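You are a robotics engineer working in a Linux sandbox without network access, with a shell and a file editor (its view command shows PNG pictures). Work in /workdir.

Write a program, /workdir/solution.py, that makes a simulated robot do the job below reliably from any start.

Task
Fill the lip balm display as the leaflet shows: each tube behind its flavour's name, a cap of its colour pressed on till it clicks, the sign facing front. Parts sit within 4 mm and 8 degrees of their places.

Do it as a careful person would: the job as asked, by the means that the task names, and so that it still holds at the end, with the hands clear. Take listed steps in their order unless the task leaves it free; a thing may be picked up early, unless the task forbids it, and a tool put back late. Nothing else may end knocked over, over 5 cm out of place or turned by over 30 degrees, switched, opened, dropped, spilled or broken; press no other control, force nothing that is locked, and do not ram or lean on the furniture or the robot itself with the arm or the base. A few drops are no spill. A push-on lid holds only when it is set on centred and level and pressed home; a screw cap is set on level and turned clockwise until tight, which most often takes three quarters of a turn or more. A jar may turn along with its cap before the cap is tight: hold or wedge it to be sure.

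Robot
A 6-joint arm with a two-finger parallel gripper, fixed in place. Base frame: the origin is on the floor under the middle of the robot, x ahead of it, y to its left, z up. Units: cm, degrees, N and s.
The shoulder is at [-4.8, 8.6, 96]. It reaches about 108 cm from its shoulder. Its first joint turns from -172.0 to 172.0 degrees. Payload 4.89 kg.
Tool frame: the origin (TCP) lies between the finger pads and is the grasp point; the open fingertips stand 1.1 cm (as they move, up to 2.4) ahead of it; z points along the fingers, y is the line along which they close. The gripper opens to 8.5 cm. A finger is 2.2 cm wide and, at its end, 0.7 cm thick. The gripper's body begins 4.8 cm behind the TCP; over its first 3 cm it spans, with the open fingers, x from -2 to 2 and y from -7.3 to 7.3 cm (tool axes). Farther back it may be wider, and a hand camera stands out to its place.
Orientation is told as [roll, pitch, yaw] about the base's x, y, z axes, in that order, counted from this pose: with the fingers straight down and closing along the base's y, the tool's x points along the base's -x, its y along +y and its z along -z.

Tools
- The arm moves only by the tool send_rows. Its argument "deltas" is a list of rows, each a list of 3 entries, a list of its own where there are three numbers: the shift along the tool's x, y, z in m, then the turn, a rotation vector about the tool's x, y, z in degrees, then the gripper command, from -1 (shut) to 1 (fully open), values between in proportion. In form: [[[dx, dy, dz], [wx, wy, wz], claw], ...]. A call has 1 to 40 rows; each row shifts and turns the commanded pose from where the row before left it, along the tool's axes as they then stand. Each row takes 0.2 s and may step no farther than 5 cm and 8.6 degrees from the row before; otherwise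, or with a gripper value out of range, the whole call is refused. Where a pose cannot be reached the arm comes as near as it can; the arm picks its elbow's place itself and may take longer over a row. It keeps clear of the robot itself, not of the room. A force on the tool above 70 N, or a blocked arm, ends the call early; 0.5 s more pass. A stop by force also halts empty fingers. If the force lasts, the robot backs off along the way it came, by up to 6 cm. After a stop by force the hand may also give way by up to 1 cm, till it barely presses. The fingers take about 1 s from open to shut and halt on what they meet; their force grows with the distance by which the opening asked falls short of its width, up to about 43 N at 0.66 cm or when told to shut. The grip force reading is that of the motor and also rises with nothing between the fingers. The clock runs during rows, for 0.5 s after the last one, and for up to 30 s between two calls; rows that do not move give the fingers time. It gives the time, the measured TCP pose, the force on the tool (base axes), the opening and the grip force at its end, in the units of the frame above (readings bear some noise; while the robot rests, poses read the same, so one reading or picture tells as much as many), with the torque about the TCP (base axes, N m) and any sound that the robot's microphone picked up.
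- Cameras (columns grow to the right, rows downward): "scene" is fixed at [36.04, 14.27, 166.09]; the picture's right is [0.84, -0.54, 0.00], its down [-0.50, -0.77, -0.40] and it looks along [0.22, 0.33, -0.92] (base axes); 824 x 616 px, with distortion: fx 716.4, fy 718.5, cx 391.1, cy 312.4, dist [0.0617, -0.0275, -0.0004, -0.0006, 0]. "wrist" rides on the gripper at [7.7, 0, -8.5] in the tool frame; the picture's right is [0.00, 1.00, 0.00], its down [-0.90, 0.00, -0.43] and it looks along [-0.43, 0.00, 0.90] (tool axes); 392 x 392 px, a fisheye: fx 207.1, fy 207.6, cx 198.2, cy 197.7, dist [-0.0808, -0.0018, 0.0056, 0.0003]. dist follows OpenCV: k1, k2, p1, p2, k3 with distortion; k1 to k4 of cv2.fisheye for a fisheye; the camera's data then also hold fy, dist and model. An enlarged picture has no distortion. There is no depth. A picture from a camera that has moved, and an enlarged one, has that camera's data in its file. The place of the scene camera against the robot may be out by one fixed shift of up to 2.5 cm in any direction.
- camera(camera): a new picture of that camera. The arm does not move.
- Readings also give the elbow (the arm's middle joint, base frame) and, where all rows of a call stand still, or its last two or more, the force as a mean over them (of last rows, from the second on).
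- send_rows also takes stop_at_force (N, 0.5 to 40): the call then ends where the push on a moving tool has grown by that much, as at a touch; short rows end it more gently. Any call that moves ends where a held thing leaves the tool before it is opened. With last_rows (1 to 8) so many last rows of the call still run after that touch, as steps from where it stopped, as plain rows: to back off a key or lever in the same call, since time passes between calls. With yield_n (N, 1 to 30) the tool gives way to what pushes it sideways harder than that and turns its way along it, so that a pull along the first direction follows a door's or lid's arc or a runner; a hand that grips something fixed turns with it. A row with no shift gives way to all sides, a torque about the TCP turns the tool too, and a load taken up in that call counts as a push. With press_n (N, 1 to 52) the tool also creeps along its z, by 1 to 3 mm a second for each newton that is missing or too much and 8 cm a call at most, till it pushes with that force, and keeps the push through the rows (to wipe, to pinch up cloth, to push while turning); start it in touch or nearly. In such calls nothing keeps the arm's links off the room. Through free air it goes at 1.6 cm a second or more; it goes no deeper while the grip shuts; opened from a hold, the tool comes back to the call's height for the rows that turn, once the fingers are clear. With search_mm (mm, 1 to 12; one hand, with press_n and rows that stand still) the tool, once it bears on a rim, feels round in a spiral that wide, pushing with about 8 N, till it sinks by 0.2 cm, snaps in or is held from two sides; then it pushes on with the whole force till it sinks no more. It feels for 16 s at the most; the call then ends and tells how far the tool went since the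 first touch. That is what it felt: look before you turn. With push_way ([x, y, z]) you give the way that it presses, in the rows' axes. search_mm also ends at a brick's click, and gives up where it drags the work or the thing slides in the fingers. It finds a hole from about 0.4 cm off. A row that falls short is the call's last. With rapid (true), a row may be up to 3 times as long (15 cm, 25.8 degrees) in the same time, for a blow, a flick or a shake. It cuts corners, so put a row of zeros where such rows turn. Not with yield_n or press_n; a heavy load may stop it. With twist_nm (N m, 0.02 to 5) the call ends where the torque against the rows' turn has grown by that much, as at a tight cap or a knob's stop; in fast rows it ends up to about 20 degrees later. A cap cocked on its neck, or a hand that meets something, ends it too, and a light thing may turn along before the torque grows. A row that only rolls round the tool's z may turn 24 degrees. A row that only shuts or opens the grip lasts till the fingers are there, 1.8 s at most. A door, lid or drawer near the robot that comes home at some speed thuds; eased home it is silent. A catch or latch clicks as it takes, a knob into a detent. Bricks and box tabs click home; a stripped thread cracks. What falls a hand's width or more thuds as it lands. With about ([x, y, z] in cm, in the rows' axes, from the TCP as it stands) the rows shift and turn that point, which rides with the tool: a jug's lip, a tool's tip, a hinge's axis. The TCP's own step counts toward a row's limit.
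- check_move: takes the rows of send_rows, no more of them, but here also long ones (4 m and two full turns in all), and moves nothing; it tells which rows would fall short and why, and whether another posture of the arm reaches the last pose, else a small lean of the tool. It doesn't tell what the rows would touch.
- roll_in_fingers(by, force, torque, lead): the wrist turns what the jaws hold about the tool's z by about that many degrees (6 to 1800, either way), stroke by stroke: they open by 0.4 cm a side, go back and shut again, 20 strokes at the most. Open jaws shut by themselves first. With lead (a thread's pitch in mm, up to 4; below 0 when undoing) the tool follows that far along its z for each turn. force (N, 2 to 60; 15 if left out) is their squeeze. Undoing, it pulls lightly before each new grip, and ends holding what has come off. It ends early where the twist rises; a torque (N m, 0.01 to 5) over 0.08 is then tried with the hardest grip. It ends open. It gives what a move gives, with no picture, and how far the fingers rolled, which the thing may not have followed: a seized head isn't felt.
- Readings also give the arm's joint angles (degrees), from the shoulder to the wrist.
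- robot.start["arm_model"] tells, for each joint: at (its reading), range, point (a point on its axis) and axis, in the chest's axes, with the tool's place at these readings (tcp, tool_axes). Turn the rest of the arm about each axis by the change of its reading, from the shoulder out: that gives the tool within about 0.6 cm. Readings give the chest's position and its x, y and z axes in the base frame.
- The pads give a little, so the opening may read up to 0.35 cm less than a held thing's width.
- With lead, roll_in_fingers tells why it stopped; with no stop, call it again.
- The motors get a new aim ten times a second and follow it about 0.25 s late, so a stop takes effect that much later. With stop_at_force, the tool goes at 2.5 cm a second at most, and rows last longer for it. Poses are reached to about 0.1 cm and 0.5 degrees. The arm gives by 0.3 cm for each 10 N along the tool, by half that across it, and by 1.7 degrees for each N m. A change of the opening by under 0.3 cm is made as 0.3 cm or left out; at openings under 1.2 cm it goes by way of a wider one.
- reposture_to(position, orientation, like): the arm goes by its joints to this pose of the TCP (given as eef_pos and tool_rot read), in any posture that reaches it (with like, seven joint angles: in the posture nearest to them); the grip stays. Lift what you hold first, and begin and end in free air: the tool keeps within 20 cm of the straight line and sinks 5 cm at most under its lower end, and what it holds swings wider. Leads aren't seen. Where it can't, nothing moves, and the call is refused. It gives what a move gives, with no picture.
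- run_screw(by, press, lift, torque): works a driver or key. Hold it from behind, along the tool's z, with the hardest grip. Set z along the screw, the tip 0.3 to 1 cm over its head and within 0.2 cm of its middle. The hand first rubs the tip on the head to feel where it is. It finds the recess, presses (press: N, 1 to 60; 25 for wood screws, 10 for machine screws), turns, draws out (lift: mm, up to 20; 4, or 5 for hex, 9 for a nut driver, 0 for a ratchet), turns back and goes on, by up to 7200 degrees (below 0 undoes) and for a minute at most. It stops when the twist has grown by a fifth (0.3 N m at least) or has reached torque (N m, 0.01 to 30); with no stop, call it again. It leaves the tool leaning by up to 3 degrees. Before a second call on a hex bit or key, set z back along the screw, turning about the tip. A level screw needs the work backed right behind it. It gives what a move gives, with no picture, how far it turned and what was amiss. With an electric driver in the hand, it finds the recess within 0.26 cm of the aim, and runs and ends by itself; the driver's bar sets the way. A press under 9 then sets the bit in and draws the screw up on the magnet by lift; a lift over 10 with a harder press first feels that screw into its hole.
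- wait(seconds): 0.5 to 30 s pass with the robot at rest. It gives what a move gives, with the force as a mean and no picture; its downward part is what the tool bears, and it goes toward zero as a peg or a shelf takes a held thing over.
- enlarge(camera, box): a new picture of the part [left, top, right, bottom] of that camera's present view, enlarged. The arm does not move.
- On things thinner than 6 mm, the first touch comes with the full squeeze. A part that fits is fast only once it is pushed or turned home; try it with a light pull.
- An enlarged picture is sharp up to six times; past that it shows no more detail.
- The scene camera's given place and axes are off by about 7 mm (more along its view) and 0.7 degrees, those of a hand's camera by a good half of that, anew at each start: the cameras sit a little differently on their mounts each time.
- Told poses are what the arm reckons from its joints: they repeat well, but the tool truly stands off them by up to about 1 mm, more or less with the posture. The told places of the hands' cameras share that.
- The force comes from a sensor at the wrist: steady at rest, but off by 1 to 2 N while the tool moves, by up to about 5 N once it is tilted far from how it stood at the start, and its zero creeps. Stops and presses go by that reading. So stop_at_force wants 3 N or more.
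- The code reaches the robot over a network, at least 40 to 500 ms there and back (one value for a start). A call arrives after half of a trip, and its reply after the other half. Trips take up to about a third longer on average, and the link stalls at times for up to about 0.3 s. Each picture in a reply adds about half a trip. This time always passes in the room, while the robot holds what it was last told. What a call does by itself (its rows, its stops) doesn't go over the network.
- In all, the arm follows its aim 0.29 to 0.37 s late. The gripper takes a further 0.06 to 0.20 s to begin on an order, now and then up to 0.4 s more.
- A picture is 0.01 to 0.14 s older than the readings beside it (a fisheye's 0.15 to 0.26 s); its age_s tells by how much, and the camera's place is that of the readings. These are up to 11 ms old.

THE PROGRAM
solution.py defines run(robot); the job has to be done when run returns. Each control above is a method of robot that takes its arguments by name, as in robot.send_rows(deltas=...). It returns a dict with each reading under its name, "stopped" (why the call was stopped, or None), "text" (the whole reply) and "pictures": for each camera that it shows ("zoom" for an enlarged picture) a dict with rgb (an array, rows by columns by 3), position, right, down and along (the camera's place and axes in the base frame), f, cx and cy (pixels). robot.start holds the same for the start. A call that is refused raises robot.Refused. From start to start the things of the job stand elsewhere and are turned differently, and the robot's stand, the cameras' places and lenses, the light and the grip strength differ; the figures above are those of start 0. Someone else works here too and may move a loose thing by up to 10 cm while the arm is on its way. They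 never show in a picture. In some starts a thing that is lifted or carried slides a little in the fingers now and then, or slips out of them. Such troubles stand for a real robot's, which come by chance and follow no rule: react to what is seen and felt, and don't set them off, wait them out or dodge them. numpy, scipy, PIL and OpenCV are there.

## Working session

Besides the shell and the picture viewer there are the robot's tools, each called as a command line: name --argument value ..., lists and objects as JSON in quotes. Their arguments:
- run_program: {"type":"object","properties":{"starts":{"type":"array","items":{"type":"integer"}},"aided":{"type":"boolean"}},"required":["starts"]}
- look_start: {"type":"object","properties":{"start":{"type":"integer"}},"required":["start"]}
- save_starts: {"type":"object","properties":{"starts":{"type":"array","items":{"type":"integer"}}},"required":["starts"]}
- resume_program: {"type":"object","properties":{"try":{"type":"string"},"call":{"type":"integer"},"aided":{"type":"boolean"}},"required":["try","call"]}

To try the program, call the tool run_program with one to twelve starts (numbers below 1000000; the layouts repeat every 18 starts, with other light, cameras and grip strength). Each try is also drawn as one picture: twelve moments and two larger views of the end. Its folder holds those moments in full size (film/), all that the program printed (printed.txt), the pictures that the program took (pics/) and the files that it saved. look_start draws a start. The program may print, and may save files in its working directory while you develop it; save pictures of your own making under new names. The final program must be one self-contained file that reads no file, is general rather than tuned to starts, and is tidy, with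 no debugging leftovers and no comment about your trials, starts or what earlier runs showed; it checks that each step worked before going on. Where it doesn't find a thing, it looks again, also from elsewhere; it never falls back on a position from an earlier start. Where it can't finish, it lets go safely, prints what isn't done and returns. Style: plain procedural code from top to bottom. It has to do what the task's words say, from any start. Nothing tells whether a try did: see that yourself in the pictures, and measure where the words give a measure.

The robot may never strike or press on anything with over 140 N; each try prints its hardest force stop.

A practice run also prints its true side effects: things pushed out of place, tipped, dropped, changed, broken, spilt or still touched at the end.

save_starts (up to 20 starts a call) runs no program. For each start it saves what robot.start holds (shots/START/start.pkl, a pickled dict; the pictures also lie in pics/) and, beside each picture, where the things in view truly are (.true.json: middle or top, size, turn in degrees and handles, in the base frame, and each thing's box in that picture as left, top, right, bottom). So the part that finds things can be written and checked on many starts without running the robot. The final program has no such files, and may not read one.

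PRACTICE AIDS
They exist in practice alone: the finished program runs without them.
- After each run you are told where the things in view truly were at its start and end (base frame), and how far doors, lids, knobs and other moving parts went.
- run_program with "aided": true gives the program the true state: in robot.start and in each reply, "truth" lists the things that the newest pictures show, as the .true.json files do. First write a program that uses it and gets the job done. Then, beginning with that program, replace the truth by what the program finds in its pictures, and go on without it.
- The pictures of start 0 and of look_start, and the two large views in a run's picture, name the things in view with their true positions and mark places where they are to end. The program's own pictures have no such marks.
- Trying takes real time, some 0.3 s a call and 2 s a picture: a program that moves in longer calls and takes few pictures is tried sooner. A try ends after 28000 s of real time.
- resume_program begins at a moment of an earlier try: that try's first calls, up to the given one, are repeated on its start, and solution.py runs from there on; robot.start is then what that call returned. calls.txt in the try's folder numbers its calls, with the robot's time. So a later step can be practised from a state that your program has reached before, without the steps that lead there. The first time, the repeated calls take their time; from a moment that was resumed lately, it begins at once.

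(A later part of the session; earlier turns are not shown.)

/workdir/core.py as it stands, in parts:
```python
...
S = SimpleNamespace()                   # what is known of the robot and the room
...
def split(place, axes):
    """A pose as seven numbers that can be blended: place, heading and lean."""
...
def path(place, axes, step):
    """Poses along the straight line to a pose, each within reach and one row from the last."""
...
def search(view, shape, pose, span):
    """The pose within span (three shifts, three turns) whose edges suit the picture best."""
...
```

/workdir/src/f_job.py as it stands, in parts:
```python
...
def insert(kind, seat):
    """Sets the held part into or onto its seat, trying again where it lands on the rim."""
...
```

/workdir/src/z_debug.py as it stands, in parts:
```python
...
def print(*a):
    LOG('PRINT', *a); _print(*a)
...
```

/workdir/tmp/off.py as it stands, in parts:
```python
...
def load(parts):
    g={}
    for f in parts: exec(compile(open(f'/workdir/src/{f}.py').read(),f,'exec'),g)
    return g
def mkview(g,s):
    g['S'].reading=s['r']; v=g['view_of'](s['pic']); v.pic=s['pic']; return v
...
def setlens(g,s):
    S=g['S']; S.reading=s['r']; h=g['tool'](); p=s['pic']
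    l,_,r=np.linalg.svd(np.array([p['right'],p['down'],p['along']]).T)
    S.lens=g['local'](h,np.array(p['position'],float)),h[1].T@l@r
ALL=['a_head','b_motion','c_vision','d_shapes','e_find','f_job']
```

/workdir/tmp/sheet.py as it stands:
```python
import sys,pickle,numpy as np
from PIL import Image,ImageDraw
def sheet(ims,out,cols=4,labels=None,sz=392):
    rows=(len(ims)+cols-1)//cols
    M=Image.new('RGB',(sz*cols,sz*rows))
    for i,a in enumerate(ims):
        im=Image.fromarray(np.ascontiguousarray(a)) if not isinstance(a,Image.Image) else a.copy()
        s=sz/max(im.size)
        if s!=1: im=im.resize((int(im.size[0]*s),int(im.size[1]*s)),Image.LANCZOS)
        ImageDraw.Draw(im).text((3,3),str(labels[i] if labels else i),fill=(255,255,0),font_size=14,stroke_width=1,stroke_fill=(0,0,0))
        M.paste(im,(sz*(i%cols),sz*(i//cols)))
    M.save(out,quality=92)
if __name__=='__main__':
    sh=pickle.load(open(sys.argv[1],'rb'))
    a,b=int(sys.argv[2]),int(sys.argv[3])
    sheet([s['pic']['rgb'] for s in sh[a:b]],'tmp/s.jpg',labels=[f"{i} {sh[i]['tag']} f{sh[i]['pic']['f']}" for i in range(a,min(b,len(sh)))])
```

```bash
cd /workdir; sed -n 340,680p src/f_job.py; cat src/y_inject.py src/y_test.py src/z_debug.py; cat tmp/rec.py tmp/show.py tmp/off.py
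```

```text
            return middle, bearing(axis), np.degrees(np.arccos(axis[2]))
    return None


def find_fallen(kind, flavour, near):
    """Searches round a place, from ever more sides, for a part that is neither fitted nor in stock."""
    seen, tried = [], []
    for ahead, aside in ((0, -11), (0, 11), (18, 0), (0, 30), (0, -30), (-18, 0)):
        overlook(near + ahead * level(outward(near)), aside)
        stand, view = S.aim, look()
        for other_stand, other in seen:
            guesses = [guess for guess in spot_patches([view, other], kind, flavour, at_height(near, S.table + 4.8), 45, 0.3)
                       if clearance(guess, all_blocks()) > 0.2
                       and (guess[2] < S.table + 3.3 or np.abs(local(S.display, guess)[:2]).max() < 9)
                       and all(np.linalg.norm(guess - place) > 1.5 for place in tried)]
            for guess in sorted(guesses[:6], key=lambda guess: np.linalg.norm(guess - near))[:3]:
                tried.append(guess)
                found = examine(kind, flavour, guess, (stand, other_stand))
                if found:
                    return found
        seen.append((stand, view))
    return None


def pinch(middle, heading, tilt):
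    """The pose of the tool that holds a fallen part by its middle, with the fingertips just off the table."""
    lean, axes = abs(np.sin(np.radians(tilt))), attitude(heading, tilt)
    return middle + (1.1 * lean - 0.55) * UP - 0.2 * lean * level(heading) - FINGERTIP * axes[:, 2], axes


def free_place():
    """A bare place on the table, and a heading along which the hand can lean both ways there."""
    overlook(S.display[0] - 12 * level(outward(S.display[0])))
    places, rgb = from_above(look(), S.display[0], 40, 0.5)
    light, blocks = np.log(rgb + 8), all_blocks()
    beside = (np.abs(np.linalg.norm(places - S.display[0], axis=2) - 17) < 4) & (rgb.min(2) > 20)
    bare = np.abs(light - np.median(light[beside], axis=0)).max(2) < 0.25
    bare &= ndimage.gaussian_gradient_magnitude(light.mean(2), 1) < 0.03
    room = np.minimum(0.5 * ndimage.distance_transform_edt(np.pad(bare, 1))[1:-1, 1:-1], 7).astype(np.float32)
    plans = []
    for spot, own in zip(places[::4, ::4].reshape(-1, 3), room[::4, ::4].ravel()):
        for heading in outward(spot) + np.arange(-120, 121, 30) if own > min(4, 0.8 * room.max()) else ():
            swing = spot + np.multiply.outer(np.linspace(-18, 18, 19), level(heading))
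            swept = sample(room, (swing - places[0, 0])[:, :2] / 0.5).mean()
            cost = sum(strain(*pinch(spot + UP, heading, tilt), 15, blocks) for tilt in (TUMBLE, TUMBLE + 90))
            plans.append((cost - swept - own / 2, tuple(spot), heading))
    _, spot, heading = min(plans)
    return np.array(spot), heading


def pinch_from_above(kind, middle, heading, tip):
    """The pose of the tool and the part's width for the least cramped upright grasp of a fallen part."""
    axis, blocks, plans = tipped(kind, middle, heading, tip)[1][:, 2], all_blocks(), []
    for turn, along in itertools.product(heading + np.arange(0, 360, 15), (0, -0.6, 0.6)):
        endwise = abs(level(turn + 90) @ axis)
        if endwise < 0.1 or endwise > 0.97:
            width, hand = kind.height if endwise > 0.5 else kind.width, pinch(middle + along * level(turn), turn, 0)
            plans.append((strain(*hand, 3, blocks, width + 1.25) + 2 * (abs(along) + endwise), hand, width))
    return min(plans, key=lambda plan: plan[0])[1:]


def shift(kind, hand, width, pose, goal):
    """Takes a fallen part with the tool at hand, and sets it down turned from pose to goal."""
    grip(width + 1.25)
    hover(hand[0] + 3 * UP, hand[1])
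    settle(hand[0] + 3 * UP, hand[1], FINGERTIP, 0.1)
    if sink(3, 5):
        go(S.aim[0] + 0.25 * UP)
    try:
        if abs(grip(0.0) - width) > 0.35:
            raise RuntimeError(f"the fingers missed a fallen {kind.name}")
        S.held = local(tool(), pose[0]), tool()[1].T @ pose[1]
        go(S.aim[0] + 2.5 * UP, step=0.8)
        rise()
        axes = goal[1] @ S.held[1].T
        hover(goal[0] - axes @ S.held[0] + 1.5 * UP, axes)
        sink(3, 4)
    finally:
        S.held = None
        grip(width + 1.25)
    lower(S.aim[0] + 4 * UP, S.aim[1])


def stand_up(kind, flavour, near):
    """Brings a fallen part to a free place and turns it upright there. Returns its foot, or None."""
    spot = None
    for _ in range(7):
        found = find_fallen(kind, flavour, near)
        if found is None:
            return None
        middle, heading, tip = found
        if tip < 12:
            return middle - kind.height / 2 * UP
        if spot is None:
            spot, toward = free_place()
        if np.linalg.norm(middle - spot) < 5:
            heading, tip = (toward, 180) if tip > 135 else (toward + wrap(2 * (heading - toward)) / 2, 90)
            hand, width, new_tip = pinch(middle, heading, TUMBLE), kind.width, tip - 90
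        else:
            (hand, width), new_tip = pinch_from_above(kind, middle, heading, tip), tip
            if tip > 165:
                heading, tip, new_tip = bearing(-hand[1][:, 0]), 180, 180
        near = spot + (0.8 + abs(np.cos(np.radians(new_tip))) * (kind.height / 2 - 0.8)) * UP
        shift(kind, hand, width, tipped(kind, middle, heading, tip), tipped(kind, near, toward, new_tip))
    return None


def pick(kind, flavour, seat, attempt):
    """Takes the part for a seat. One that has fallen comes first."""
    grip(PRE_OPEN)
    if kind is SIGNS:
        return pick_sign(seat)
    foot = None
    if (kind.name, flavour) in S.fallen:
        foot = stand_up(kind, flavour, S.fallen[kind.name, flavour])
        grip(PRE_OPEN)
    if foot is None:
        return pick_round(kind, flavour, next_in_stock(kind, flavour, attempt), seat)
    pick_round(kind, flavour, foot, seat)
    del S.fallen[kind.name, flavour]


# ---------------------------------------------------------------- placing

def holding(foot, heading):
    """The pose of the tool at which the held part stands upright on foot."""
    axes = spin(heading * UP) @ S.held[1].T
    return foot - axes @ S.held[0], axes


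def held_foot():
    return world(tool(), S.held[0])


def measure_held(view, kind):
    """Measures how the part sits in the fingers. A slide has to show clearly to be believed."""
    foot, axes = world(view.hand, S.held[0]), view.hand[1] @ S.held[1]
    pose, like = locate(view, kind.shape, (foot, axes), [0.08, 0.03, 0.04, 0, 0.3, 0])
    drops = FINGERTIP - S.held[0][2] + np.arange(kind.tips - 0.45, kind.height, 0.15)
    for span in ([0.1, 0.03, 0.07, 0, 1, 0], [0.8, 0.03, 0.07, 0, 10, 0]):
        slid = max((locate(view, kind.shape, (foot - drop * UP, axes), span) for drop in drops), key=lambda found: found[1])
        if slid[1] > like + 0.12:
            pose, like = slid
        if like > 0.5:
            break
    if like > 0.35:
        S.held = local(view.hand, pose[0]), view.hand[1].T @ pose[1]


def measure_entry(kind, seat):
    """From above a seat, measures the held part and the mouth that it has to meet."""
    entry = on_display(*seat) + kind.depth * UP
    if kind is SIGNS:
        view = look(entry + 4 * UP, 8)
        pose, like = locate(view, display_shape(view, S.display), S.display, [0.3, 0.3, 0.05, 0, 0, 0.5])
        if like > 0.35:
            S.display = pose
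        entry = on_display(*seat) + kind.depth * UP
    elif kind is TUBES:
        view = look(entry + 4.6 * UP, 4.2)
        (entry, _), like = locate(view, HOLE, (entry, S.display[1]), [0.3, 0.3, 0.02, 0, 0, 0])
        measure_held(view, kind)
    else:
        view = look(entry + 1.5 * UP, 3.4)
        pose, like = locate(view, TUBE_HEAD, (entry - TUBES.height * UP, S.display[1]), [0.4, 0.4, 0.04, 1, 1, 0])
        entry = world(pose, TUBES.height * UP)
        measure_held(view, kind)
    return entry if like > (0.5 if kind is CAPS else 0.35) else None


def approach(kind, seat):
    """Carries the part to above its seat, following the display. Returns its turn against that."""
    for _ in range(3):
        foot, yaw = on_display(*seat), bearing(S.display[1][:, 0])
        heading = yaw if kind is SIGNS else best_heading(kind, foot, S.tilt, display_blocks(S.display))[1]
        travel(*holding(foot, heading))
        if follow_display():
            return heading - yaw
    raise RuntimeError("the display does not stay in its place")


def insert(kind, seat):
    """Sets the held part into or onto its seat, trying again where it lands on the rim."""
    turn = approach(kind, seat)
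    for miss in [(0, 0)] * 2 + [(0.08, 0), (-0.08, 0), (0, 0.06), (0, -0.06), (0.16, 0), (-0.16, 0)]:
        lower(*holding(on_display(*seat) + (kind.depth + 3.4) * UP, bearing(S.display[1][:, 0]) + turn))
        entry = measure_entry(kind, seat)
        if entry is None:
            turn = approach(kind, seat)
            continue
        heading = bearing(S.display[1][:, 0]) + turn
        settle(*holding(entry + spin(heading * UP) @ [*miss, 0.35], heading), S.held[0][2], 0.035)
        sink(kind.depth + 0.7, 4)
        if kind is not CAPS and 0.3 < entry[2] - held_foot()[2] < kind.depth - 0.25:
            sink(kind.depth, 9)
        if entry[2] - held_foot()[2] > kind.depth / 2:
            if kind is CAPS and "snap" not in S.heard:
                sink(1.6, 26)
            return
        go(S.aim[0] + 1.0 * UP)
    raise RuntimeError(f"the {kind.name} would not go home")


def release(kind):
    """Opens the fingers and lifts them clear of the part."""
    S.held, S.let_go = None, S.aim[0]
    grip(PRE_OPEN)
    go(S.aim[0] + (kind.height - kind.tips + 2.2) * UP)


def press_home(kind, seat):
    """Presses on top of a part with the shut fingertips."""
    top, axes = on_display(*seat) + kind.height * UP, S.aim[1]
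    tip = np.r_[np.clip(-12 * axes[2, :2], [-0.8, -0.4], [0.8, 0.4]), FINGERTIP]
    hover(top + 2.5 * UP - axes @ tip, axes)
    grip(0.0)
    sink(3.8, 34 if kind is CAPS else 8)
    go(top + 2.5 * UP - axes @ tip, axes)
    grip(PRE_OPEN)


def stands_at(view, kind, foot, tolerance):
    """Whether a view shows a part upright on a place of the display."""
    pose, like = locate(view, kind.standing, (foot, S.display[1]), [0.4, 0.4, 0.3, 1, 1, 2 * (kind is SIGNS)])
    return like > 0.4 and np.linalg.norm(world(pose, kind.height * UP) - foot - kind.height * UP) < tolerance


def seated(kind, seat):
    """Whether a part stands in its seat, seen from where the hand is or else from the front."""
    if kind is not SIGNS and stands_at(look(on_display(*seat) + (kind.height - 1) * UP, 2.6), kind, on_display(*seat), 0.45):
        return True
    travel(*front_view(seat[1] - 2, seat[2] + kind.height + 11, seat[0]))
    follow_display()
    return stands_at(look(on_display(*seat) + (kind.height - 1) * UP, 3 + kind.length / 2), kind, on_display(*seat), 0.55)


def capped(flavour, seat):
    """Whether a cap hides the white neck of the tube at a seat."""
    travel(*front_view(seat[1] - 2, seat[2] + CAPS.height + 11, seat[0]))
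    view = look(on_display(*seat) + UP, 3)
    toward = bearing(camera(view)[0] - on_display(*seat))
    neck = [on_display(*seat) + 0.66 * level(toward + turn) + z * UP for turn in (-25, 0, 25) for z in (0.9, 1.0, 1.1)]
    return painted(sample(view.rgb, project(view, np.array(neck))), flavour).mean() > 0.5


def secure(kind, flavour, seat):
    """Whether a part that has left the fingers is home. One that sits loose is pressed home."""
    if (kind is not CAPS or "snap" in S.heard) and seated(kind, seat):
        return True
    if kind is CAPS and not capped(flavour, seat):
        return False
    press_home(kind, seat)
    if kind is CAPS:
        return capped(flavour, seat) and ("snap" in S.heard or seated(kind, seat))
    return seated(kind, seat)


def fit(kind, flavour, seat):
    """Fetches one part and seats it."""
    for attempt in range(10):
        try:
            if S.held is None and S.let_go is None:
                pick(kind, flavour, seat, attempt)
            if S.held is not None:
                insert(kind, seat)
                release(kind)
            home, place, S.let_go = secure(kind, flavour, seat), S.let_go, None
            if home:
                return
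            S.fallen[kind.name, flavour] = place
        except RuntimeError as trouble:
            print(f"Trying again: {trouble}.")
            if S.held is not None and grip(0.0) < 0.3:
                release(kind)
    raise LookupError(f"the {flavour} {kind.name} could not be seated")


def put_back(kind):
    """Sets the held part down where it was taken from."""
    foot, heading = S.origin
    hover(*holding(foot + 3 * UP, heading))
    settle(*holding(foot + 3 * UP, heading), S.held[0][2], 0.05)
    sink(3.5, 4)
    release(kind)


# ---------------------------------------------------------------- the job

def begin(robot):
    """Takes in the start, and returns the place that the scene camera looks at."""
    start, wrist, scene = robot.start, *(robot.start["pictures"][name] for name in ("wrist", "scene"))
    S.robot, S.reading, S.heard, S.opening = robot, start, "", FULL_OPEN
    S.aim, S.held, S.let_go, S.white, S.mount = tool(), None, None, None, np.zeros(6)
    S.stock, S.waiting, S.fallen, S.fitted = {}, {"tube": [], "cap": []}, {}, []
    S.shoulder = np.array(start["chest position"]) + SHOULDER
    S.table = S.shoulder[2] - 21
    S.fisheye = view_of(wrist)
    axes = Rotation.from_matrix(np.array([wrist["right"], wrist["down"], wrist["along"]]).T).as_matrix()
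    S.lens = local(S.aim, wrist["position"]), S.aim[1].T @ axes
    return scene["position"] + scene["along"] * (S.table + 10 - scene["position"][2]) / scene["along"][2]


def leaflet_steps(flavours):
    """The sign, then from the back row to the front its tubes and its caps: (kind, flavour, seat)."""
    steps = [(SIGNS, "display", SLOT - SIGNS.depth * UP)]
    for y, z in ROWS:
        for kind, height in ((TUBES, z - TUBES.depth), (CAPS, z - TUBES.depth + TUBES.height - CAPS.depth)):
            steps += [(kind, flavour, np.array([x, y, height])) for x, flavour in zip(COLUMNS, flavours)]
    return steps


def run(robot):
    middle, steps = begin(robot), leaflet_steps(HUES)
    try:
        find_display(middle, 4)
        steps = leaflet_steps(read_labels(calibrate()))
        centre_on_fingers()
        while steps:
            kind, flavour, seat = steps[0]
            fit(kind, flavour, seat)
            S.fitted = [part for part in S.fitted if np.any(part[1][:2] != seat[:2])] + [(kind, seat)]
            steps.pop(0)
    except (LookupError, RuntimeError, robot.Refused) as trouble:
        print(f"Stopped: {trouble}. Not done:",
              ", ".join(f"{flavour} {kind.name} at {seat[:2]}" for kind, flavour, seat in steps))
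    try:
        S.aim = tool()
        if S.held is not None:
            put_back(steps[0][0])
        go(at_height(S.aim[0], S.table + 30))
    except (RuntimeError, robot.Refused) as trouble:
        print(f"The hand could not be taken clear: {trouble}.")


# ======== practice only: drops on purpose
import random
INJ = SimpleNamespace(armed=False, rows=None, rng=None, events=[])
_send0 = send
def send(poses, **guard):
    if S.held is not None and INJ.rows is not None and INJ.armed:
        if len(poses) > INJ.rows:
            k = INJ.rows; INJ.rows = None
            claw = 2 * 2.3 / FULL_OPEN - 1
            rows = []
            for i, pose in enumerate(poses[:k + 5][:40]):
                rows.append([(local(S.aim, pose[0]) / 100).tolist(), spin_of(S.aim[1].T @ pose[1]).tolist(), -1.0 if i < k else claw])
                S.aim = pose
            S.robot.send_rows(deltas=rows)
            _send0([S.aim] * 3)
            S.aim = tool()
            LOG('  DROP at', S.aim[0], 'foot', held_foot())
            return 'stopped in row 1: the held thing left the tool'
        INJ.rows -= len(poses)
    return _send0(poses, **guard)
_take0 = take
def take(*a, **k):
    INJ.armed = False
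    r = _take0(*a, **k)
    INJ.armed = True
    return r


_fit0 = fit
def fit(kind, flavour, seat):
    if INJ.rng is None: INJ.rng = random.Random(int(S.display[0][0] * 100000))
    key = tuple(seat[:2])
    if key in INJ.events: return
    drop = kind is not SIGNS and INJ.rng.random() < 0.45
    INJ.rows = (INJ.rng.randint(5, 16) if INJ.rng.random() < 0.75 else INJ.rng.randint(16, 60)) if drop else None
    try: _fit0(kind, flavour, seat)
    except LookupError as t:
        print('FAILED', t); INJ.events.append(key)
        if S.held is not None: put_back(kind)
        S.let_go = None; S.fallen.clear()
_shift0 = shift
def shift(*a):
    INJ.rows = None
    return _shift0(*a)


# ======== development wrapper
import pickle, time, traceback, sys
DB = SimpleNamespace(shots=[], log=[], step='', fits=[], truth=None)
def LOG(*a):
    DB.log.append(f"{S.reading['time_s']:.0f} " + ' '.join(str(np.round(x, 2).tolist()) if isinstance(x, (np.ndarray, float, np.floating)) else str(x) for x in a))
def _wrap(name, after):
    f = globals()[name]
    def w(*a, **k):
        r = f(*a, **k); after(r, *a, **k); return r
    globals()[name] = w
def _view(v, pic):
    v.n = len(DB.shots); v.pic = pic
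    DB.shots.append(dict(tag=DB.step + ' ' + sys._getframe(3).f_code.co_name, pic=pic, r={k: x for k, x in S.reading.items() if k not in ('pictures', 'truth', 'text', 'arm_model')}, truth=DB.truth, mount=np.array(S.mount), fits=[], held=S.held, display=getattr(S, 'display', None), white=S.white))
_wrap('view_of', _view)
def _sname(shape): return next((n for n, x in globals().items() if x is shape and n.isupper()), '?')
def _loc(r, view, shape, pose, span):
    DB.shots[view.n]['fits'].append((_sname(shape) if _sname(shape) != '?' else shape, r[0], r[1], pose, span))
    if span[4] == 10 or list(span) == [0.1, 0.03, 0.07, 0, 1, 0]: DB.shots[view.n]['fits'].pop(); return
    LOG(f'  #{view.n}', sys._getframe(2).f_code.co_name, _sname(shape), 'like', float(r[1]), 'at', r[0][0], 'd', local(pose, r[0][0]), 'rot', np.round(spin_of(pose[1].T @ r[0][1]), 1))
_wrap('locate', _loc)
def _sink(r, depth, force, step=0.1):
    LOG('  sink', float(depth), force, r, 'z', S.reading['eef_pos'][2], 'foot', held_foot() if S.held else '', 'F', S.reading['contact_force'], 'open', S.reading['opening'], S.heard)
_wrap('sink', _sink)
_wrap('settle', lambda r, p, a, h, t: LOG('  settle', world(tool(), h * UP) - world((p, a), h * UP), spin_of(tool()[1] @ a.T), 'stretch', float(posture(p, a)[0])))
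_wrap('take', lambda r, kind, foot, h, t, *f: LOG('  took', foot, 'head', float(h), 'tilt', t, 'open', S.reading['opening'], S.reading['gripper_force']))
def _true_held():
    t = [x for x in DB.truth or [] if 'centre' in x and np.linalg.norm(np.array(x['centre']) - tool()[0]) < 5]
    return [(x['name'], np.round(local(tool(), np.array(x['centre'])), 1).tolist(), x.get('tilt')) for x in t]
_wrap('measure_held', lambda r, v, k: LOG('  held', S.held[0], np.round(spin_of(S.held[1] @ attitude(0, S.tilt)), 1), _true_held()))
_wrap('centre_on_fingers', lambda r: LOG('  mount', S.mount))
_wrap('measure_entry', lambda r, k, s: LOG('  entry', r if r is None else (np.round(r, 2).tolist(), np.round(local(S.display, r) - s, 2).tolist()), _true_held() if k is SIGNS else ''))
_wrap('spot_parts', lambda r, v, k, m, rad: LOG(f'  #{v.n} parts', ' '.join(f"{n[0]}({p[0]:.0f},{p[1]:.0f})" for n, p in r)))
def _send(r, poses, **g):
    if (r and 'as much as was asked' not in r) or S.reading.get('heard') not in (None, 'snap') and 'snap' not in str(S.reading.get('heard')): LOG('  !!send', r, S.reading.get('heard'), S.reading['eef_pos'], S.reading['opening'])
_wrap('send', _send)
def _near_truth(p, r=2.5):
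    return [(x['name'], x['centre'], x.get('tilt'), x.get('yaw')) for x in DB.truth or [] if np.linalg.norm(np.array(x['centre']) - p) < r]
_wrap('examine', lambda r, k, f, gs, st: LOG(f'  #{len(DB.shots) - 1} examine', gs, '->', r and (np.round(r[0], 2).tolist(), round(r[1]), round(r[2])), _near_truth(gs)))
_wrap('free_place', lambda r: LOG(f'  #{len(DB.shots) - 1} free', r[0], float(r[1])))
_wrap('capped', lambda r, f, s: LOG(f'  #{len(DB.shots) - 1} capped', r))
_wrap('secure', lambda r, k, f, s: LOG('  secure', r, S.heard))
_wrap('shift', lambda r, k, h, w, p, gl: LOG('  shifted', h[0], float(w), 'to', gl[0], np.round(gl[1][:, 2], 2)))
_wrap('stand_up', lambda r, k, f, n: LOG('  STOOD', r))
_wrap('press_home', lambda r, k, s: LOG('  pressed', S.heard))
_fit = fit
def fit(kind, flavour, seat):
    DB.step = f"{kind.name[0]}{flavour[0]}{seat[1]:.0f}"; LOG('==', DB.step)
    r = _fit(kind, flavour, seat); LOG('  ->', r); return r
_print = print
def print(*a):
    LOG('PRINT', *a); _print(*a)
class _Robot:
    def __init__(s, r): s.r = r; s.start = r.start; s.Refused = r.Refused
    def __getattr__(s, n):
        f = getattr(s.r, n)
        def w(**k):
            r = f(**k)
            if n in ('camera', 'enlarge'): DB.truth = r.get('truth')
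            return r
        return w
_run = run
def run(robot):
    t0 = time.time()
    try: _run(_Robot(robot))
    except Exception: _print(traceback.format_exc()[-700:])
    DB.step = 'end'
    try: travel(*front_view(-2, 27)); look(on_display(0, 0, 7), 11)
    except Exception: pass
    _print('real', round(time.time() - t0), 'cpu', round(time.process_time()))
    open('log.txt', 'w').write('\n'.join(DB.log) + '\n'); pickle.dump(DB.shots, open('shots.pkl', 'wb'))
import sys,glob,re
for d in sorted(glob.glob(f'runs/{sys.argv[1]}*')):
    print('#####',d[5:]); step=''; on=False
    for l in open(d+'/log.txt'):
        if '==' in l: step=l.split('== ')[1].strip(); on=False
        if 'DROP' in l: on=True; print(step,l.split('foot')[1].strip()); continue
        if on and re.search(r'examine|free|secure|STOOD|PRINT|capped|pressed',l) and 'left the tool' not in l:
            l=re.sub(r'^\d+ +','',l.rstrip()).replace(', ',',').replace('lip balm','').replace('PRINT ','')
            if 'secure True' in l: print('   OK'); continue
            if 'secure False' in l or 'capped False' in l: continue
            print('   ',l[:135])
import sys,pickle
sys.path.insert(0,'/workdir/tmp')
from off import *
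g=load(ALL)
raw='raw' in sys.argv
ims=[];labs=[]
for a in sys.argv[1:]:
    if a=='raw': continue
    if not a.lstrip('-').isdigit():
        d=sorted(glob.glob('runs/'+a.replace(':','*_start')))[-1]
        sh=pickle.load(open(d+'/shots.pkl','rb')); setlens(g,sh[0]); name=a; continue
    i=int(a); s=sh[i]; g['S'].mount=s['mount']; v=mkview(g,s)
    ims.append(draw(g,v,[] if raw else [(g[f[0]] if isinstance(f[0],str) else f[0],f[1]) for f in s['fits'] if f[4][4]!=10]))
    labs.append(f"{name} #{i} {s['tag']}")
n=len(ims); cols=min(n,3) if n<=6 else 4
sheet(ims,'tmp/s.jpg',cols=cols,labels=labs,sz=440 if n<=6 else 360)
import pickle,sys,glob,os,time
import numpy as np,cv2
sys.path.insert(0,'/workdir/tmp')
from sheet import sheet
np.set_printoptions(suppress=True,linewidth=200,precision=3)
def load(parts):
    g={}
    for f in parts: exec(compile(open(f'/workdir/src/{f}.py').read(),f,'exec'),g)
    return g
def mkview(g,s):
    g['S'].reading=s['r']; v=g['view_of'](s['pic']); v.pic=s['pic']; return v
def draw(g,v,items,sc=2):
    im=cv2.resize(v.pic['rgb'],None,fx=sc,fy=sc,interpolation=cv2.INTER_CUBIC)
    for (shape,pose),col in zip(items,[(255,0,255),(0,255,255),(255,0,0)]*20):
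        P,_=g['edges'](v,shape,pose)
        for u in g['project'](v,g['world'](pose,P)):
            cv2.circle(im,tuple(np.round(((u+.5)*sc-.5)*16).astype(int).tolist()),14,col,-1,cv2.LINE_AA,4)
    return im
def setlens(g,s):
    S=g['S']; S.reading=s['r']; h=g['tool'](); p=s['pic']
    l,_,r=np.linalg.svd(np.array([p['right'],p['down'],p['along']]).T)
    S.lens=g['local'](h,np.array(p['position'],float)),h[1].T@l@r
ALL=['a_head','b_motion','c_vision','d_shapes','e_find','f_job']
```

```bash
cd /workdir; python3 tmp/rec.py 017 | cut -c1-170 | head -150
```

```text
##### 017_start18
tr3 [68.33, 41.77, 89.36]
    pressed
    #41 examine [67.69,43.84,80.75] -> None [('rose ',[67.7,43.9,80.5],90,180.0)]
    #43 examine [62.89,21.64,74.75] -> None [('pink cap',[63.0,22.0,75.3],0,-102.0)]
    #45 examine [53.89,19.84,75.55] -> None [('pink cap',[54.0,19.7,75.3],0,-102.0)]
    #48 examine [62.89,22.24,77.15] -> None [('pink cap',[63.0,22.0,75.3],0,-102.0)]
    #50 examine [65.59,63.34,74.75] -> None []
    #52 examine [61.09,14.44,76.75] -> None []
    #54 examine [61.09,13.54,74.75] -> None []
    #56 examine [73.09,86.44,74.75] -> None []
    #61 examine [71.89,83.44,77.15] -> None []
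    STOOD None
    Trying again: the tube would not go home.
    Trying again: the tube would not go home.
    Trying again: the tube would not go home.
    Trying again: the tube would not go home.
    Trying again: the tube would not go home.
    Trying again: the tube would not go home.
    Trying again: the tube would not go home.
    Trying again: the tube would not go home.
    FAILED the rose tube could not be seated
tm-2 [60.96, 61.47, 89.09]
    pressed
    #232 examine [60.07,59.37,77.15] -> ([59.8,59.45,76.69],-117,91) [('mint ',[59.9,59.5,76.8],89,-28.0)]
    #233 free [85.79,10.49,73.98] -92.1
    #237 examine [79.79,-16.81,75.15] -> None []
    #239 examine [80.09,-22.51,75.15] -> None []
    #241 examine [79.79,-24.31,75.95] -> None []
    #244 examine [67.19,-10.21,75.15] -> None []
    #246 examine [72.59,-14.11,74.35] -> None []
    #248 examine [48.59,-14.41,75.15] -> None []
    #250 examine [80.39,-4.51,74.35] -> None []
    #252 examine [79.49,-15.61,76.75] -> None []
    #254 examine [80.09,-26.41,74.35] -> None []
    #257 examine [85.19,10.79,75.95] -> None [('mint ',[85.8,10.5,74.7],90,-2.0)]
    #259 examine [79.79,-6.31,74.75] -> None []
    #261 examine [75.29,-5.11,74.35] -> None []
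    #263 examine [79.79,-20.71,75.95] -> None []
    #265 examine [55.79,-7.51,74.35] -> None []
    #267 examine [60.59,-18.01,75.55] -> None []
    #269 examine [68.69,-4.81,75.15] -> None []
    #271 examine [62.39,-4.51,74.35] -> None []
    #273 examine [61.49,-14.71,75.15] -> None []
    #276 examine [79.79,-7.21,76.35] -> None []
    #278 examine [59.69,-15.91,75.55] -> None []
    #280 examine [55.19,-13.51,74.35] -> None []
    #282 examine [48.89,-4.81,75.95] -> None []
    #284 examine [48.59,-4.81,74.75] -> None []
    #286 examine [80.39,-34.51,74.75] -> None []
    #288 examine [79.49,-12.91,75.95] -> None []
    #290 examine [56.99,-10.21,74.75] -> None []
    #292 examine [78.59,-34.51,77.15] -> None []
    #294 examine [71.69,-7.21,74.35] -> None []
    #296 examine [57.29,-10.51,77.15] -> None []
    #299 examine [68.69,-3.91,77.15] -> None []
    #301 examine [60.89,-15.31,77.15] -> None []
    #303 examine [62.09,-25.81,74.35] -> None []
    #305 examine [60.89,-3.31,77.15] -> None []
    #307 examine [60.29,-4.21,75.15] -> None []
    #309 examine [61.79,-24.61,75.95] -> None []
    #311 examine [62.99,-3.91,76.35] -> None []
    #313 examine [47.39,-6.31,76.35] -> None []
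    #315 examine [46.49,-6.91,74.75] -> None []
    #317 examine [79.19,-3.91,76.35] -> None []
    #319 examine [56.69,-3.61,75.55] -> None []
    #321 examine [60.59,-19.21,74.35] -> None []
    #323 examine [86.09,10.79,74.35] -> ([85.77,10.5,74.81],-92,89) [('mint ',[85.8,10.5,74.7],90,-2.0)]
    #327 examine [79.49,-16.21,76.75] -> None []
    #329 examine [72.59,-14.11,74.35] -> None []
    #331 examine [79.79,-17.11,75.15] -> None []
    #334 examine [67.19,-10.21,75.15] -> None []
    #336 examine [79.79,-22.21,77.15] -> None []
    #338 examine [80.09,-23.41,74.35] -> None []
    #340 examine [80.09,-5.71,74.35] -> None []
    #342 examine [68.69,-4.51,74.35] -> None []
    #344 examine [79.79,-24.31,75.95] -> None []
    #347 examine [75.29,-5.41,74.35] -> None []
    #349 examine [80.09,-25.21,74.75] -> None []
    #351 examine [53.69,-13.51,74.75] -> None []
    #353 examine [79.49,-4.81,75.55] -> None []
    #355 examine [74.69,-3.01,76.75] -> None []
    #357 examine [68.69,-3.31,76.75] -> None []
    #359 examine [64.49,-4.51,74.35] -> None []
    #361 examine [62.69,-3.91,75.15] -> None []
    #363 examine [61.79,-14.71,74.75] -> None []
    #366 examine [79.49,-6.91,76.35] -> None []
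    #368 examine [55.49,-13.51,74.75] -> None []
    #370 examine [78.89,-34.51,76.75] -> None []
    #372 examine [59.69,-4.81,74.35] -> None []
    #374 examine [49.49,-4.51,75.95] -> None []
    #376 examine [46.79,-7.21,74.75] -> None []
    #378 examine [56.99,-10.81,74.75] -> None []
    #380 examine [47.69,-14.41,74.35] -> None []
    #382 examine [68.99,-34.51,75.55] -> None []
    #384 examine [71.09,-6.61,74.35] -> None []
    #386 examine [79.19,-14.41,77.15] -> None []
    #388 examine [59.99,-16.81,76.75] -> None []
    #391 examine [62.69,-3.91,77.15] -> None []
    #393 examine [62.09,-25.81,74.35] -> None []
    #395 examine [67.79,-34.51,74.35] -> None []
    #397 examine [55.79,-7.51,74.35] -> None []
    #399 examine [60.59,-18.61,75.15] -> None []
    #401 examine [48.29,-5.41,75.15] -> None []
    #403 examine [80.09,-27.01,74.35] -> None []
    #405 examine [66.29,47.69,82.35] -> None [('mint ',[66.3,46.3,80.9],0,-70.0),('green cap',[66.3,46.3,83.6],0,1.0)]
    #407 examine [46.79,-21.01,74.35] -> None []
    #409 examine [56.99,-2.71,76.75] -> None []
    #411 examine [62.09,-9.01,75.15] -> None []
    #413 examine [59.99,-26.71,74.35] -> None []
    #415 examine [66.29,-31.81,75.95] -> None []
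    STOOD None
   OK
tr-2 [64.49, 39.81, 78.92]
   OK
th-2 [66.59, 35.5, 81.95]
    pressed
    #440 examine [75.3,26.8,74.35] -> None [('honey ',[75.1,27.3,74.8],90,-112.0)]
    #442 examine [61.5,4.9,74.75] -> None []
    #444 examine [60.6,2.2,75.15] -> None []
    #447 examine [60.0,68.2,74.35] -> None []
    #449 examine [60.3,3.1,76.35] -> None []
    #452 examine [61.2,5.5,76.35] -> None []
    #454 examine [71.4,36.7,81.15] -> None [('honey ',[70.7,37.3,80.9],0,-94.0)]
    #458 examine [54.6,23.8,77.15] -> None []
    STOOD None
   OK
cm-2 [62.15, 44.4, 89.19]
    #466 capped True
    pressed snap
    #467 capped True
   OK
##### 017_start24
tr3 [66.98, 39.78, 89.17]
    pressed
    #41 examine [70.8,55.41,74.32] -> None [('rose ',[70.3,55.4,74.8],90,-50.0)]
    #43 examine [55.2,22.41,74.32] -> None [('pink cap',[55.5,23.0,75.3],0,-102.0)]
    #45 examine [54.0,15.51,76.72] -> None []
    #48 examine [63.9,61.41,74.32] -> None []
    #50 examine [53.7,14.61,75.12] -> None []
    #52 examine [68.1,84.51,76.32] -> None []
    #55 examine [46.5,20.31,75.12] -> None [('pink cap',[46.5,20.6,75.3],0,-102.0)]
    STOOD None
   OK
th3 [65.21, 35.21, 89.29]
    pressed
    #74 examine [47.41,24.45,75.52] -> None []
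    #76 examine [50.41,19.35,74.32] -> None []
    #78 examine [56.41,4.65,74.32] -> None []
    #81 examine [55.51,2.55,75.92] -> None []
```

```bash
cd /workdir; python3 tmp/show.py raw 017:18 40 41 256 257 439 440 017:24 40 41 017:18 233 234 235 38
```

```text
(no output)
```

View /workdir/tmp/s.jpg

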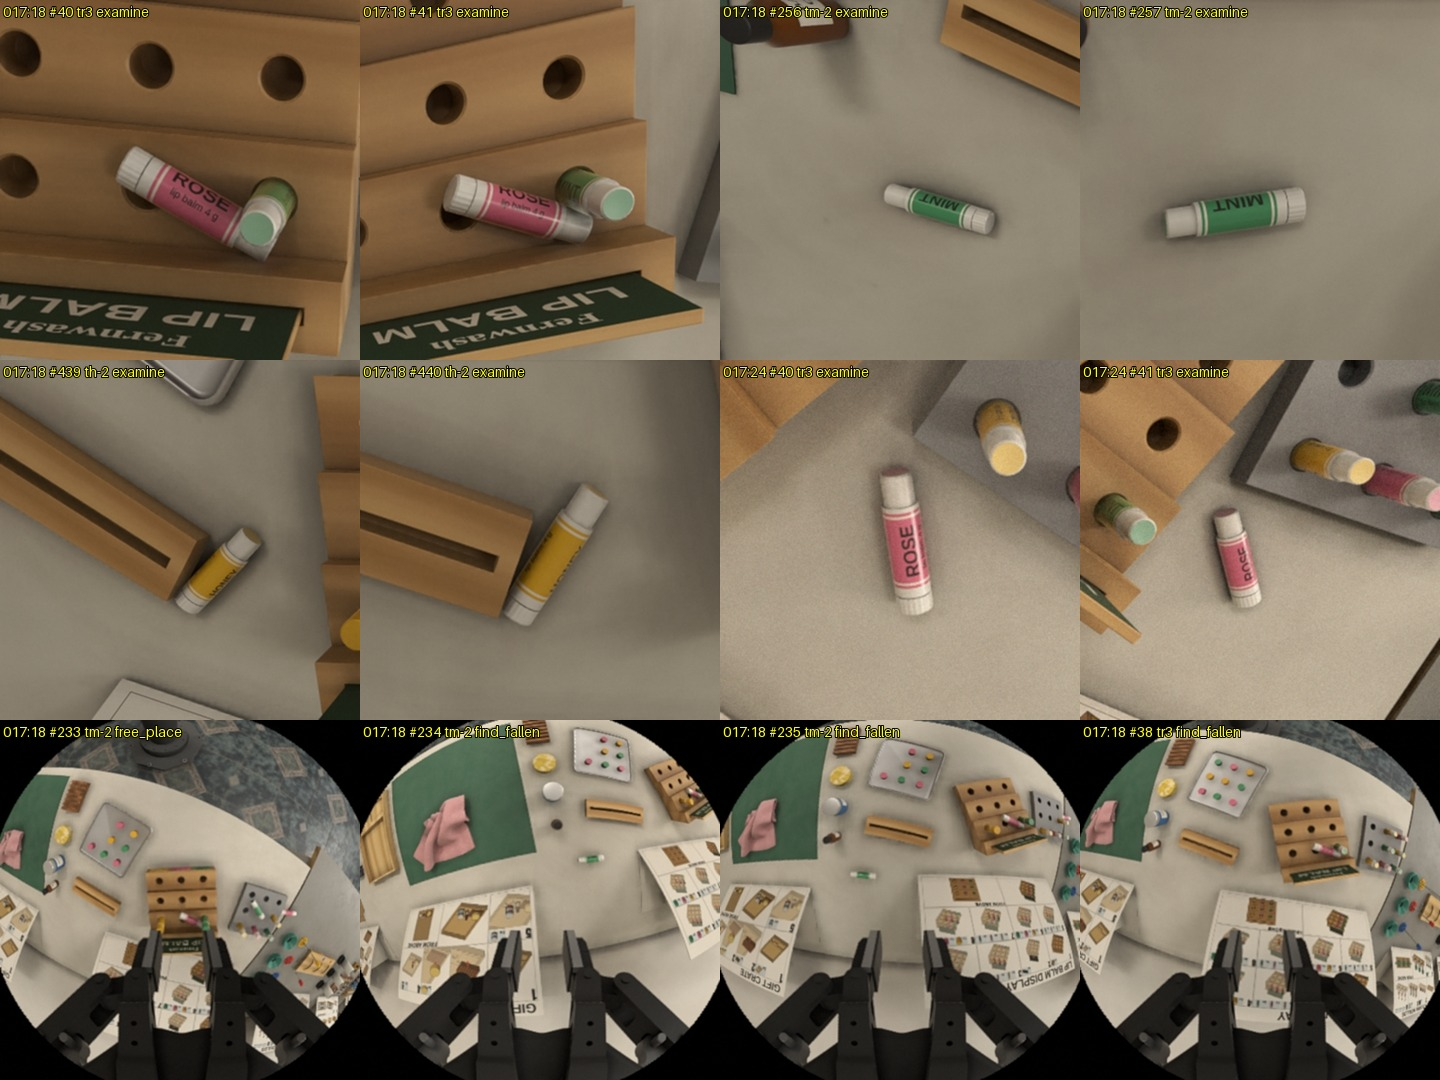

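```bash
cd /workdir; cat > tmp/ex.py <<'EOF'
import sys,re
sys.path.insert(0,'/workdir/tmp')
from off import *
import itertools
g=load(ALL); S=g['S']
def cases(pat):
    for d in sorted(glob.glob(f'runs/{pat}*')):
        sh=None; step=''
        for l in open(d+'/log.txt'):
            if '==' in l: step=l.split('== ')[1].strip()
            m=re.search(r'#(\d+) examine (\[[^\]]*\]) -> (.*?) (\[(\(.*)?\])$',l.rstrip())
            if m:
                if sh is None: sh=pickle.load(open(d+'/shots.pkl','rb'))
                yield d,sh,int(m.group(1)),np.array(eval(m.group(2))),step,m.group(3),eval(m.group(4))
FL={'m':'mint','r':'rose','h':'honey'}
if __name__=='__main__':
  for d,sh,i,guess,step,res,tr in cases(sys.argv[1]):
    tr=[t for t in tr if t[2]>5]
    if not tr: continue
    setlens(g,sh[0]); S.mount=sh[i]['mount']; S.white=sh[i]['white']; S.display=sh[i]['display']; S.table=S.display[0][2]
    views=[mkview(g,sh[i-1]),mkview(g,sh[i])]
    kind=g['TUBES'] if step[0]=='t' else g['CAPS']
    t0=time.time()
    p=g['spot_patches'](views,kind,FL[step[1]],guess,1.5+kind.height/2,0.08)
    print(d[5:],i,step,res,tr,'\n   patches',np.array(p[:3]).round(1).tolist(),round(time.time()-t0,2))
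    for t in tr:
        for h in (t[3]+90,t[3]-90):
            pose=g['tipped'](kind,np.array(t[1]),h,t[2])
            print('    true',h,[round(g['locate'](v,kind.shape,pose,[.3,.3,.3,3,3,0])[1],2) for v in views])
EOF
python3 tmp/ex.py 017 2>&1 | head -120
```

```text
017_start18 41 tr3 None [('rose lip balm', [67.7, 43.9, 80.5], 90, 180.0)] 
   patches [[67.7, 44.0, 80.4]] 0.2
    true 270.0 [np.float64(0.39), np.float64(0.37)]
    true 90.0 [np.float64(0.58), np.float64(0.54)]
017_start18 232 tm-2 ([59.8, 59.45, 76.69], -117, 91) [('mint lip balm', [59.9, 59.5, 76.8], 89, -28.0)] 
   patches [[60.0, 59.8, 76.4]] 0.19
    true 62.0 [np.float64(0.46), np.float64(0.51)]
    true -118.0 [np.float64(0.59), np.float64(0.58)]
017_start18 257 tm-2 None [('mint lip balm', [85.8, 10.5, 74.7], 90, -2.0)] 
   patches [[85.6, 10.7, 75.2]] 0.19
    true 88.0 [np.float64(0.49), np.float64(0.51)]
    true -92.0 [np.float64(0.69), np.float64(0.64)]
017_start18 323 tm-2 ([85.77, 10.5, 74.81], -92, 89) [('mint lip balm', [85.8, 10.5, 74.7], 90, -2.0)] 
   patches [[85.6, 10.8, 75.2]] 0.2
    true 88.0 [np.float64(0.49), np.float64(0.54)]
    true -92.0 [np.float64(0.71), np.float64(0.51)]
017_start18 440 th-2 None [('honey lip balm', [75.1, 27.3, 74.8], 90, -112.0)] 
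   patches [[75.3, 27.2, 74.8]] 0.2
    true -22.0 [np.float64(0.48), np.float64(0.49)]
    true -202.0 [np.float64(0.47), np.float64(0.51)]
017_start18 488 tm-6 None [('rose lip balm', [67.5, 43.6, 80.6], 90, 174.0)] 
   patches [[63.0, 43.4, 79.2], [67.2, 45.9, 81.6], [63.0, 43.4, 76.8]] 0.21
    true 264.0 [np.float64(0.42), np.float64(0.36)]
    true 84.0 [np.float64(0.48), np.float64(0.36)]
017_start18 518 tm-6 None [('rose lip balm', [67.4, 43.4, 80.5], 90, 175.0)] 
   patches [[62.7, 43.9, 78.0], [67.9, 46.1, 78.8]] 0.2
    true 265.0 [np.float64(0.43), np.float64(0.41)]
    true 85.0 [np.float64(0.44), np.float64(0.52)]
017_start18 544 tm-6 ([62.31, 44.2, 79.13], 177, 1) [('rose lip balm', [67.4, 43.4, 80.5], 90, 175.0)] 
   patches [[62.7, 43.9, 78.4], [67.7, 46.1, 79.1], [68.3, 46.0, 77.6]] 0.22
    true 265.0 [np.float64(0.44), np.float64(0.41)]
    true 85.0 [np.float64(0.48), np.float64(0.5)]
017_start24 41 tr3 None [('rose lip balm', [70.3, 55.4, 74.8], 90, -50.0)] 
   patches [[70.8, 55.7, 74.3]] 0.21
    true 40.0 [np.float64(0.4), np.float64(0.38)]
    true -140.0 [np.float64(0.52), np.float64(0.39)]
017_start24 138 tm-2 ([58.77, 62.76, 76.67], 104, 91) [('mint lip balm', [58.7, 62.8, 76.7], 90, -166.0)] 
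   patches [[58.8, 62.8, 76.7]] 0.2
    true -76.0 [np.float64(0.44), np.float64(0.4)]
    true -256.0 [np.float64(0.58), np.float64(0.5)]
017_start24 163 tm-2 ([78.23, 12.8, 74.62], -60, 89) [('mint lip balm', [78.2, 12.9, 74.7], 90, 30.0)] 
   patches [[78.2, 12.8, 74.7]] 0.2
    true 120.0 [np.float64(0.45), np.float64(0.34)]
    true -60.0 [np.float64(0.52), np.float64(0.57)]
017_start24 276 tr-2 None [('rose lip balm', [48.5, 41.8, 74.8], 90, 83.0)] 
   patches [[48.1, 41.8, 73.9]] 0.21
    true 173.0 [np.float64(0.36), np.float64(0.29)]
    true -7.0 [np.float64(0.59), np.float64(0.37)]
017_start24 278 tr-2 None [('rose lip balm', [70.3, 55.4, 74.8], 90, -50.0)] 
   patches [[70.9, 55.7, 74.3]] 0.2
    true 40.0 [np.float64(0.39), np.float64(0.45)]
    true -140.0 [np.float64(0.54), np.float64(0.47)]
017_start24 283 tr-2 None [('rose lip balm', [48.5, 41.8, 74.8], 90, 83.0)] 
   patches [[47.6, 42.1, 72.3], [47.9, 41.8, 73.5]] 0.21
    true 173.0 [np.float64(0.3), np.float64(0.29)]
    true -7.0 [np.float64(0.33), np.float64(0.35)]
```

```bash
cd /workdir; cat src/y_collect.py; ls -la runs/015*/shots.pkl runs/017*/shots.pkl; ls tmp/*.py; python3 tmp/rec.py 017 | grep -v 'None \[\]' | cut -c1-170 | sed -n '45,140p'
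```

```text
def fit(kind, flavour, seat):
    if INJ.rng is None: INJ.rng = random.Random(int(S.display[0][0] * 1000))
    key = tuple(seat[:2])
    lostube = kind is CAPS and key in INJ.events
    drop = kind is not SIGNS and (lostube or INJ.rng.random() < (0.4 if kind is TUBES else 0.75))
    INJ.rows = INJ.rng.randint(6, 14 if lostube else 30) if drop else None
    for attempt in range(3):
        try:
            grip(PRE_OPEN)
            pick_sign(seat) if kind is SIGNS else pick_round(kind, flavour, seat, attempt)
            break
        except RuntimeError as t:
            print(t)
    try:
        insert(kind, seat); release(kind); INJ.rows = None
        return True
    except RuntimeError as t:
        print(t)
    S.held = None; grip(PRE_OPEN); near = at_height(S.aim[0], S.table)
    if kind is TUBES: INJ.events.append(key)
    travel(near + 6 * level(outward(near)) + 24 * UP, attitude(outward(near)))
    look(); before = DB.truth
    look(near + 2 * UP, 14)
    col = {'mint': ('mint', 'green'), 'rose': ('rose', 'pink'), 'honey': ('honey', 'yellow')}[flavour]
    name = col[0] + ' lip balm' if kind is TUBES else col[1] + ' cap'
    for t in DB.truth:
        if t['name'] == name: LOG('  TRUTH', name, np.round(local(S.display, np.array(t['centre'])), 1), 'tilt', t.get('tilt'), 'yaw', t.get('yaw'), 'from', np.round(np.hypot(*(near - t['centre'])[:2]), 1), t['size'])
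    return False
def run(robot):
    middle = begin(robot)
    find_display(middle, 4)
    steps = leaflet_steps(read_labels(calibrate()))
    centre_on_fingers()
    for kind, flavour, seat in steps:
        if fit(kind, flavour, seat):
            S.fitted = [part for part in S.fitted if np.any(part[1][:2] != seat[:2])] + [(kind, seat)]
    travel(at_height(S.aim[0], S.table + 30), S.aim[1])
-rw-r--r-- 1 agent agent  53664587 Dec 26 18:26 runs/015_start18/shots.pkl
-rw-r--r-- 1 agent agent  55107823 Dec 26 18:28 runs/015_start21/shots.pkl
-rw-r--r-- 1 agent agent  58079078 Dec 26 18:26 runs/015_start24/shots.pkl
-rw-r--r-- 1 agent agent  53141027 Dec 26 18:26 runs/015_start26/shots.pkl
-rw-r--r-- 1 agent agent 298377872 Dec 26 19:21 runs/017_start18/shots.pkl
-rw-r--r-- 1 agent agent 229545890 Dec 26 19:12 runs/017_start24/shots.pkl
tmp/base.py
tmp/base2.py
tmp/chk.py
tmp/chk2.py
tmp/dims.py
tmp/e.py
tmp/ed.py
tmp/ex.py
tmp/geo.py
tmp/mont.py
tmp/off.py
tmp/rec.py
tmp/sheet.py
tmp/show.py
tmp/solution_v1.py
tmp/stats.py
tmp/t1.py
tmp/t2.py
tmp/t3.py
tmp/t4.py
tmp/t5.py
tmp/t6.py
tmp/t7.py
tmp/u1.py
tmp/u2.py
tmp/u3.py
tmp/u4.py
tmp/u5.py
tmp/u6.py
tmp/v1.py
tmp/v2.py
tmp/v3.py
tmp/v4.py
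tmp/v5.py
tmp/w1.py
tmp/w2.py
    #55 examine [46.5,20.31,75.12] -> None [('pink cap',[46.5,20.6,75.3],0,-102.0)]
    STOOD None
   OK
th3 [65.21, 35.21, 89.29]
    pressed
    #88 examine [64.21,34.95,82.32] -> None [('honey ',[64.3,34.9,82.9],0,-170.0)]
    #90 examine [64.51,34.65,81.12] -> None [('honey ',[64.3,34.9,82.9],0,-170.0)]
    #95 examine [63.61,56.55,75.52] -> None [('honey ',[63.7,55.5,77.6],0,7.0)]
    STOOD None
    Trying again: stopped in row 2: the force on the tool changed by as much as was asked; the commanded pose now lies on the row's line,as
    Trying again: stopped in row 2: the force on the tool changed by as much as was asked; the commanded pose now lies on the row's line,as
    Trying again: stopped in row 2: the force on the tool changed by as much as was asked; the commanded pose now lies on the row's line,as
    Trying again: stopped in row 2: the force on the tool changed by as much as was asked; the commanded pose now lies on the row's line,as
    Trying again: stopped in row 2: the force on the tool changed by as much as was asked; the commanded pose now lies on the row's line,as
    Trying again: stopped in row 2: the force on the tool changed by as much as was asked; the commanded pose now lies on the row's line,as
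    Trying again: stopped in row 2: the force on the tool changed by as much as was asked; the commanded pose now lies on the row's line,as
    Trying again: stopped in row 2: the force on the tool changed by as much as was asked; the commanded pose now lies on the row's line,as
    FAILED the honey tube could not be seated
tm-2 [62.6, 51.47, 89.19]
    pressed
    #138 examine [58.72,62.55,76.72] -> ([58.77,62.76,76.67],104,91) [('mint ',[58.7,62.8,76.7],90,-166.0)]
    #139 free [78.23,12.85,73.91] -60.43
    #163 examine [78.23,12.55,74.72] -> ([78.23,12.8,74.62],-60,89) [('mint ',[78.2,12.9,74.7],90,30.0)]
    STOOD None
   OK
tr-2 [62.75, 41.37, 89.14]
    pressed
    #276 examine [48.34,41.71,74.32] -> None [('rose ',[48.5,41.8,74.8],90,83.0)]
    #278 examine [70.84,55.51,74.32] -> None [('rose ',[70.3,55.4,74.8],90,-50.0)]
    #283 examine [48.34,41.41,75.92] -> None [('rose ',[48.5,41.8,74.8],90,83.0)]
    #285 examine [55.54,23.11,76.72] -> None [('pink cap',[55.5,23.0,75.3],0,-102.0)]
    #288 examine [68.14,39.01,80.72] -> None [('rose ',[67.1,39.9,80.9],0,-154.0)]
    STOOD None
    FAILED no rose tube was found
tm-6 [60.45, 47.54, 89.17]
    pressed
    #357 examine [69.74,44.26,81.52] -> ([64.66,46.07,79.8],178,1) [('mint ',[68.8,44.6,80.9],0,-104.0),('green cap',[68.8,44.6,83.6],0,-17
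    STOOD [64.66,46.07,76.7]
    Trying again: the mint tube is no longer where it was.
    #363 examine [69.74,44.86,81.12] -> None [('mint ',[68.8,44.6,80.9],0,-104.0)]
    #370 examine [65.84,45.16,80.32] -> None [('mint ',[64.6,46.1,79.7],0,-68.0)]
    STOOD None
    FAILED no mint tube was found
th-6 [56.92, 38.25, 89.33]
    pressed thud,thud
    #458 examine [64.17,34.66,81.52] -> None [('honey ',[64.3,34.9,82.9],0,-170.0)]
    #460 examine [63.27,35.56,83.12] -> None [('honey ',[64.3,34.9,82.9],0,-170.0)]
    #462 examine [62.07,35.86,79.12] -> None [('honey ',[61.2,36.7,79.7],0,-53.0)]
    STOOD None
    FAILED no honey tube was found
```

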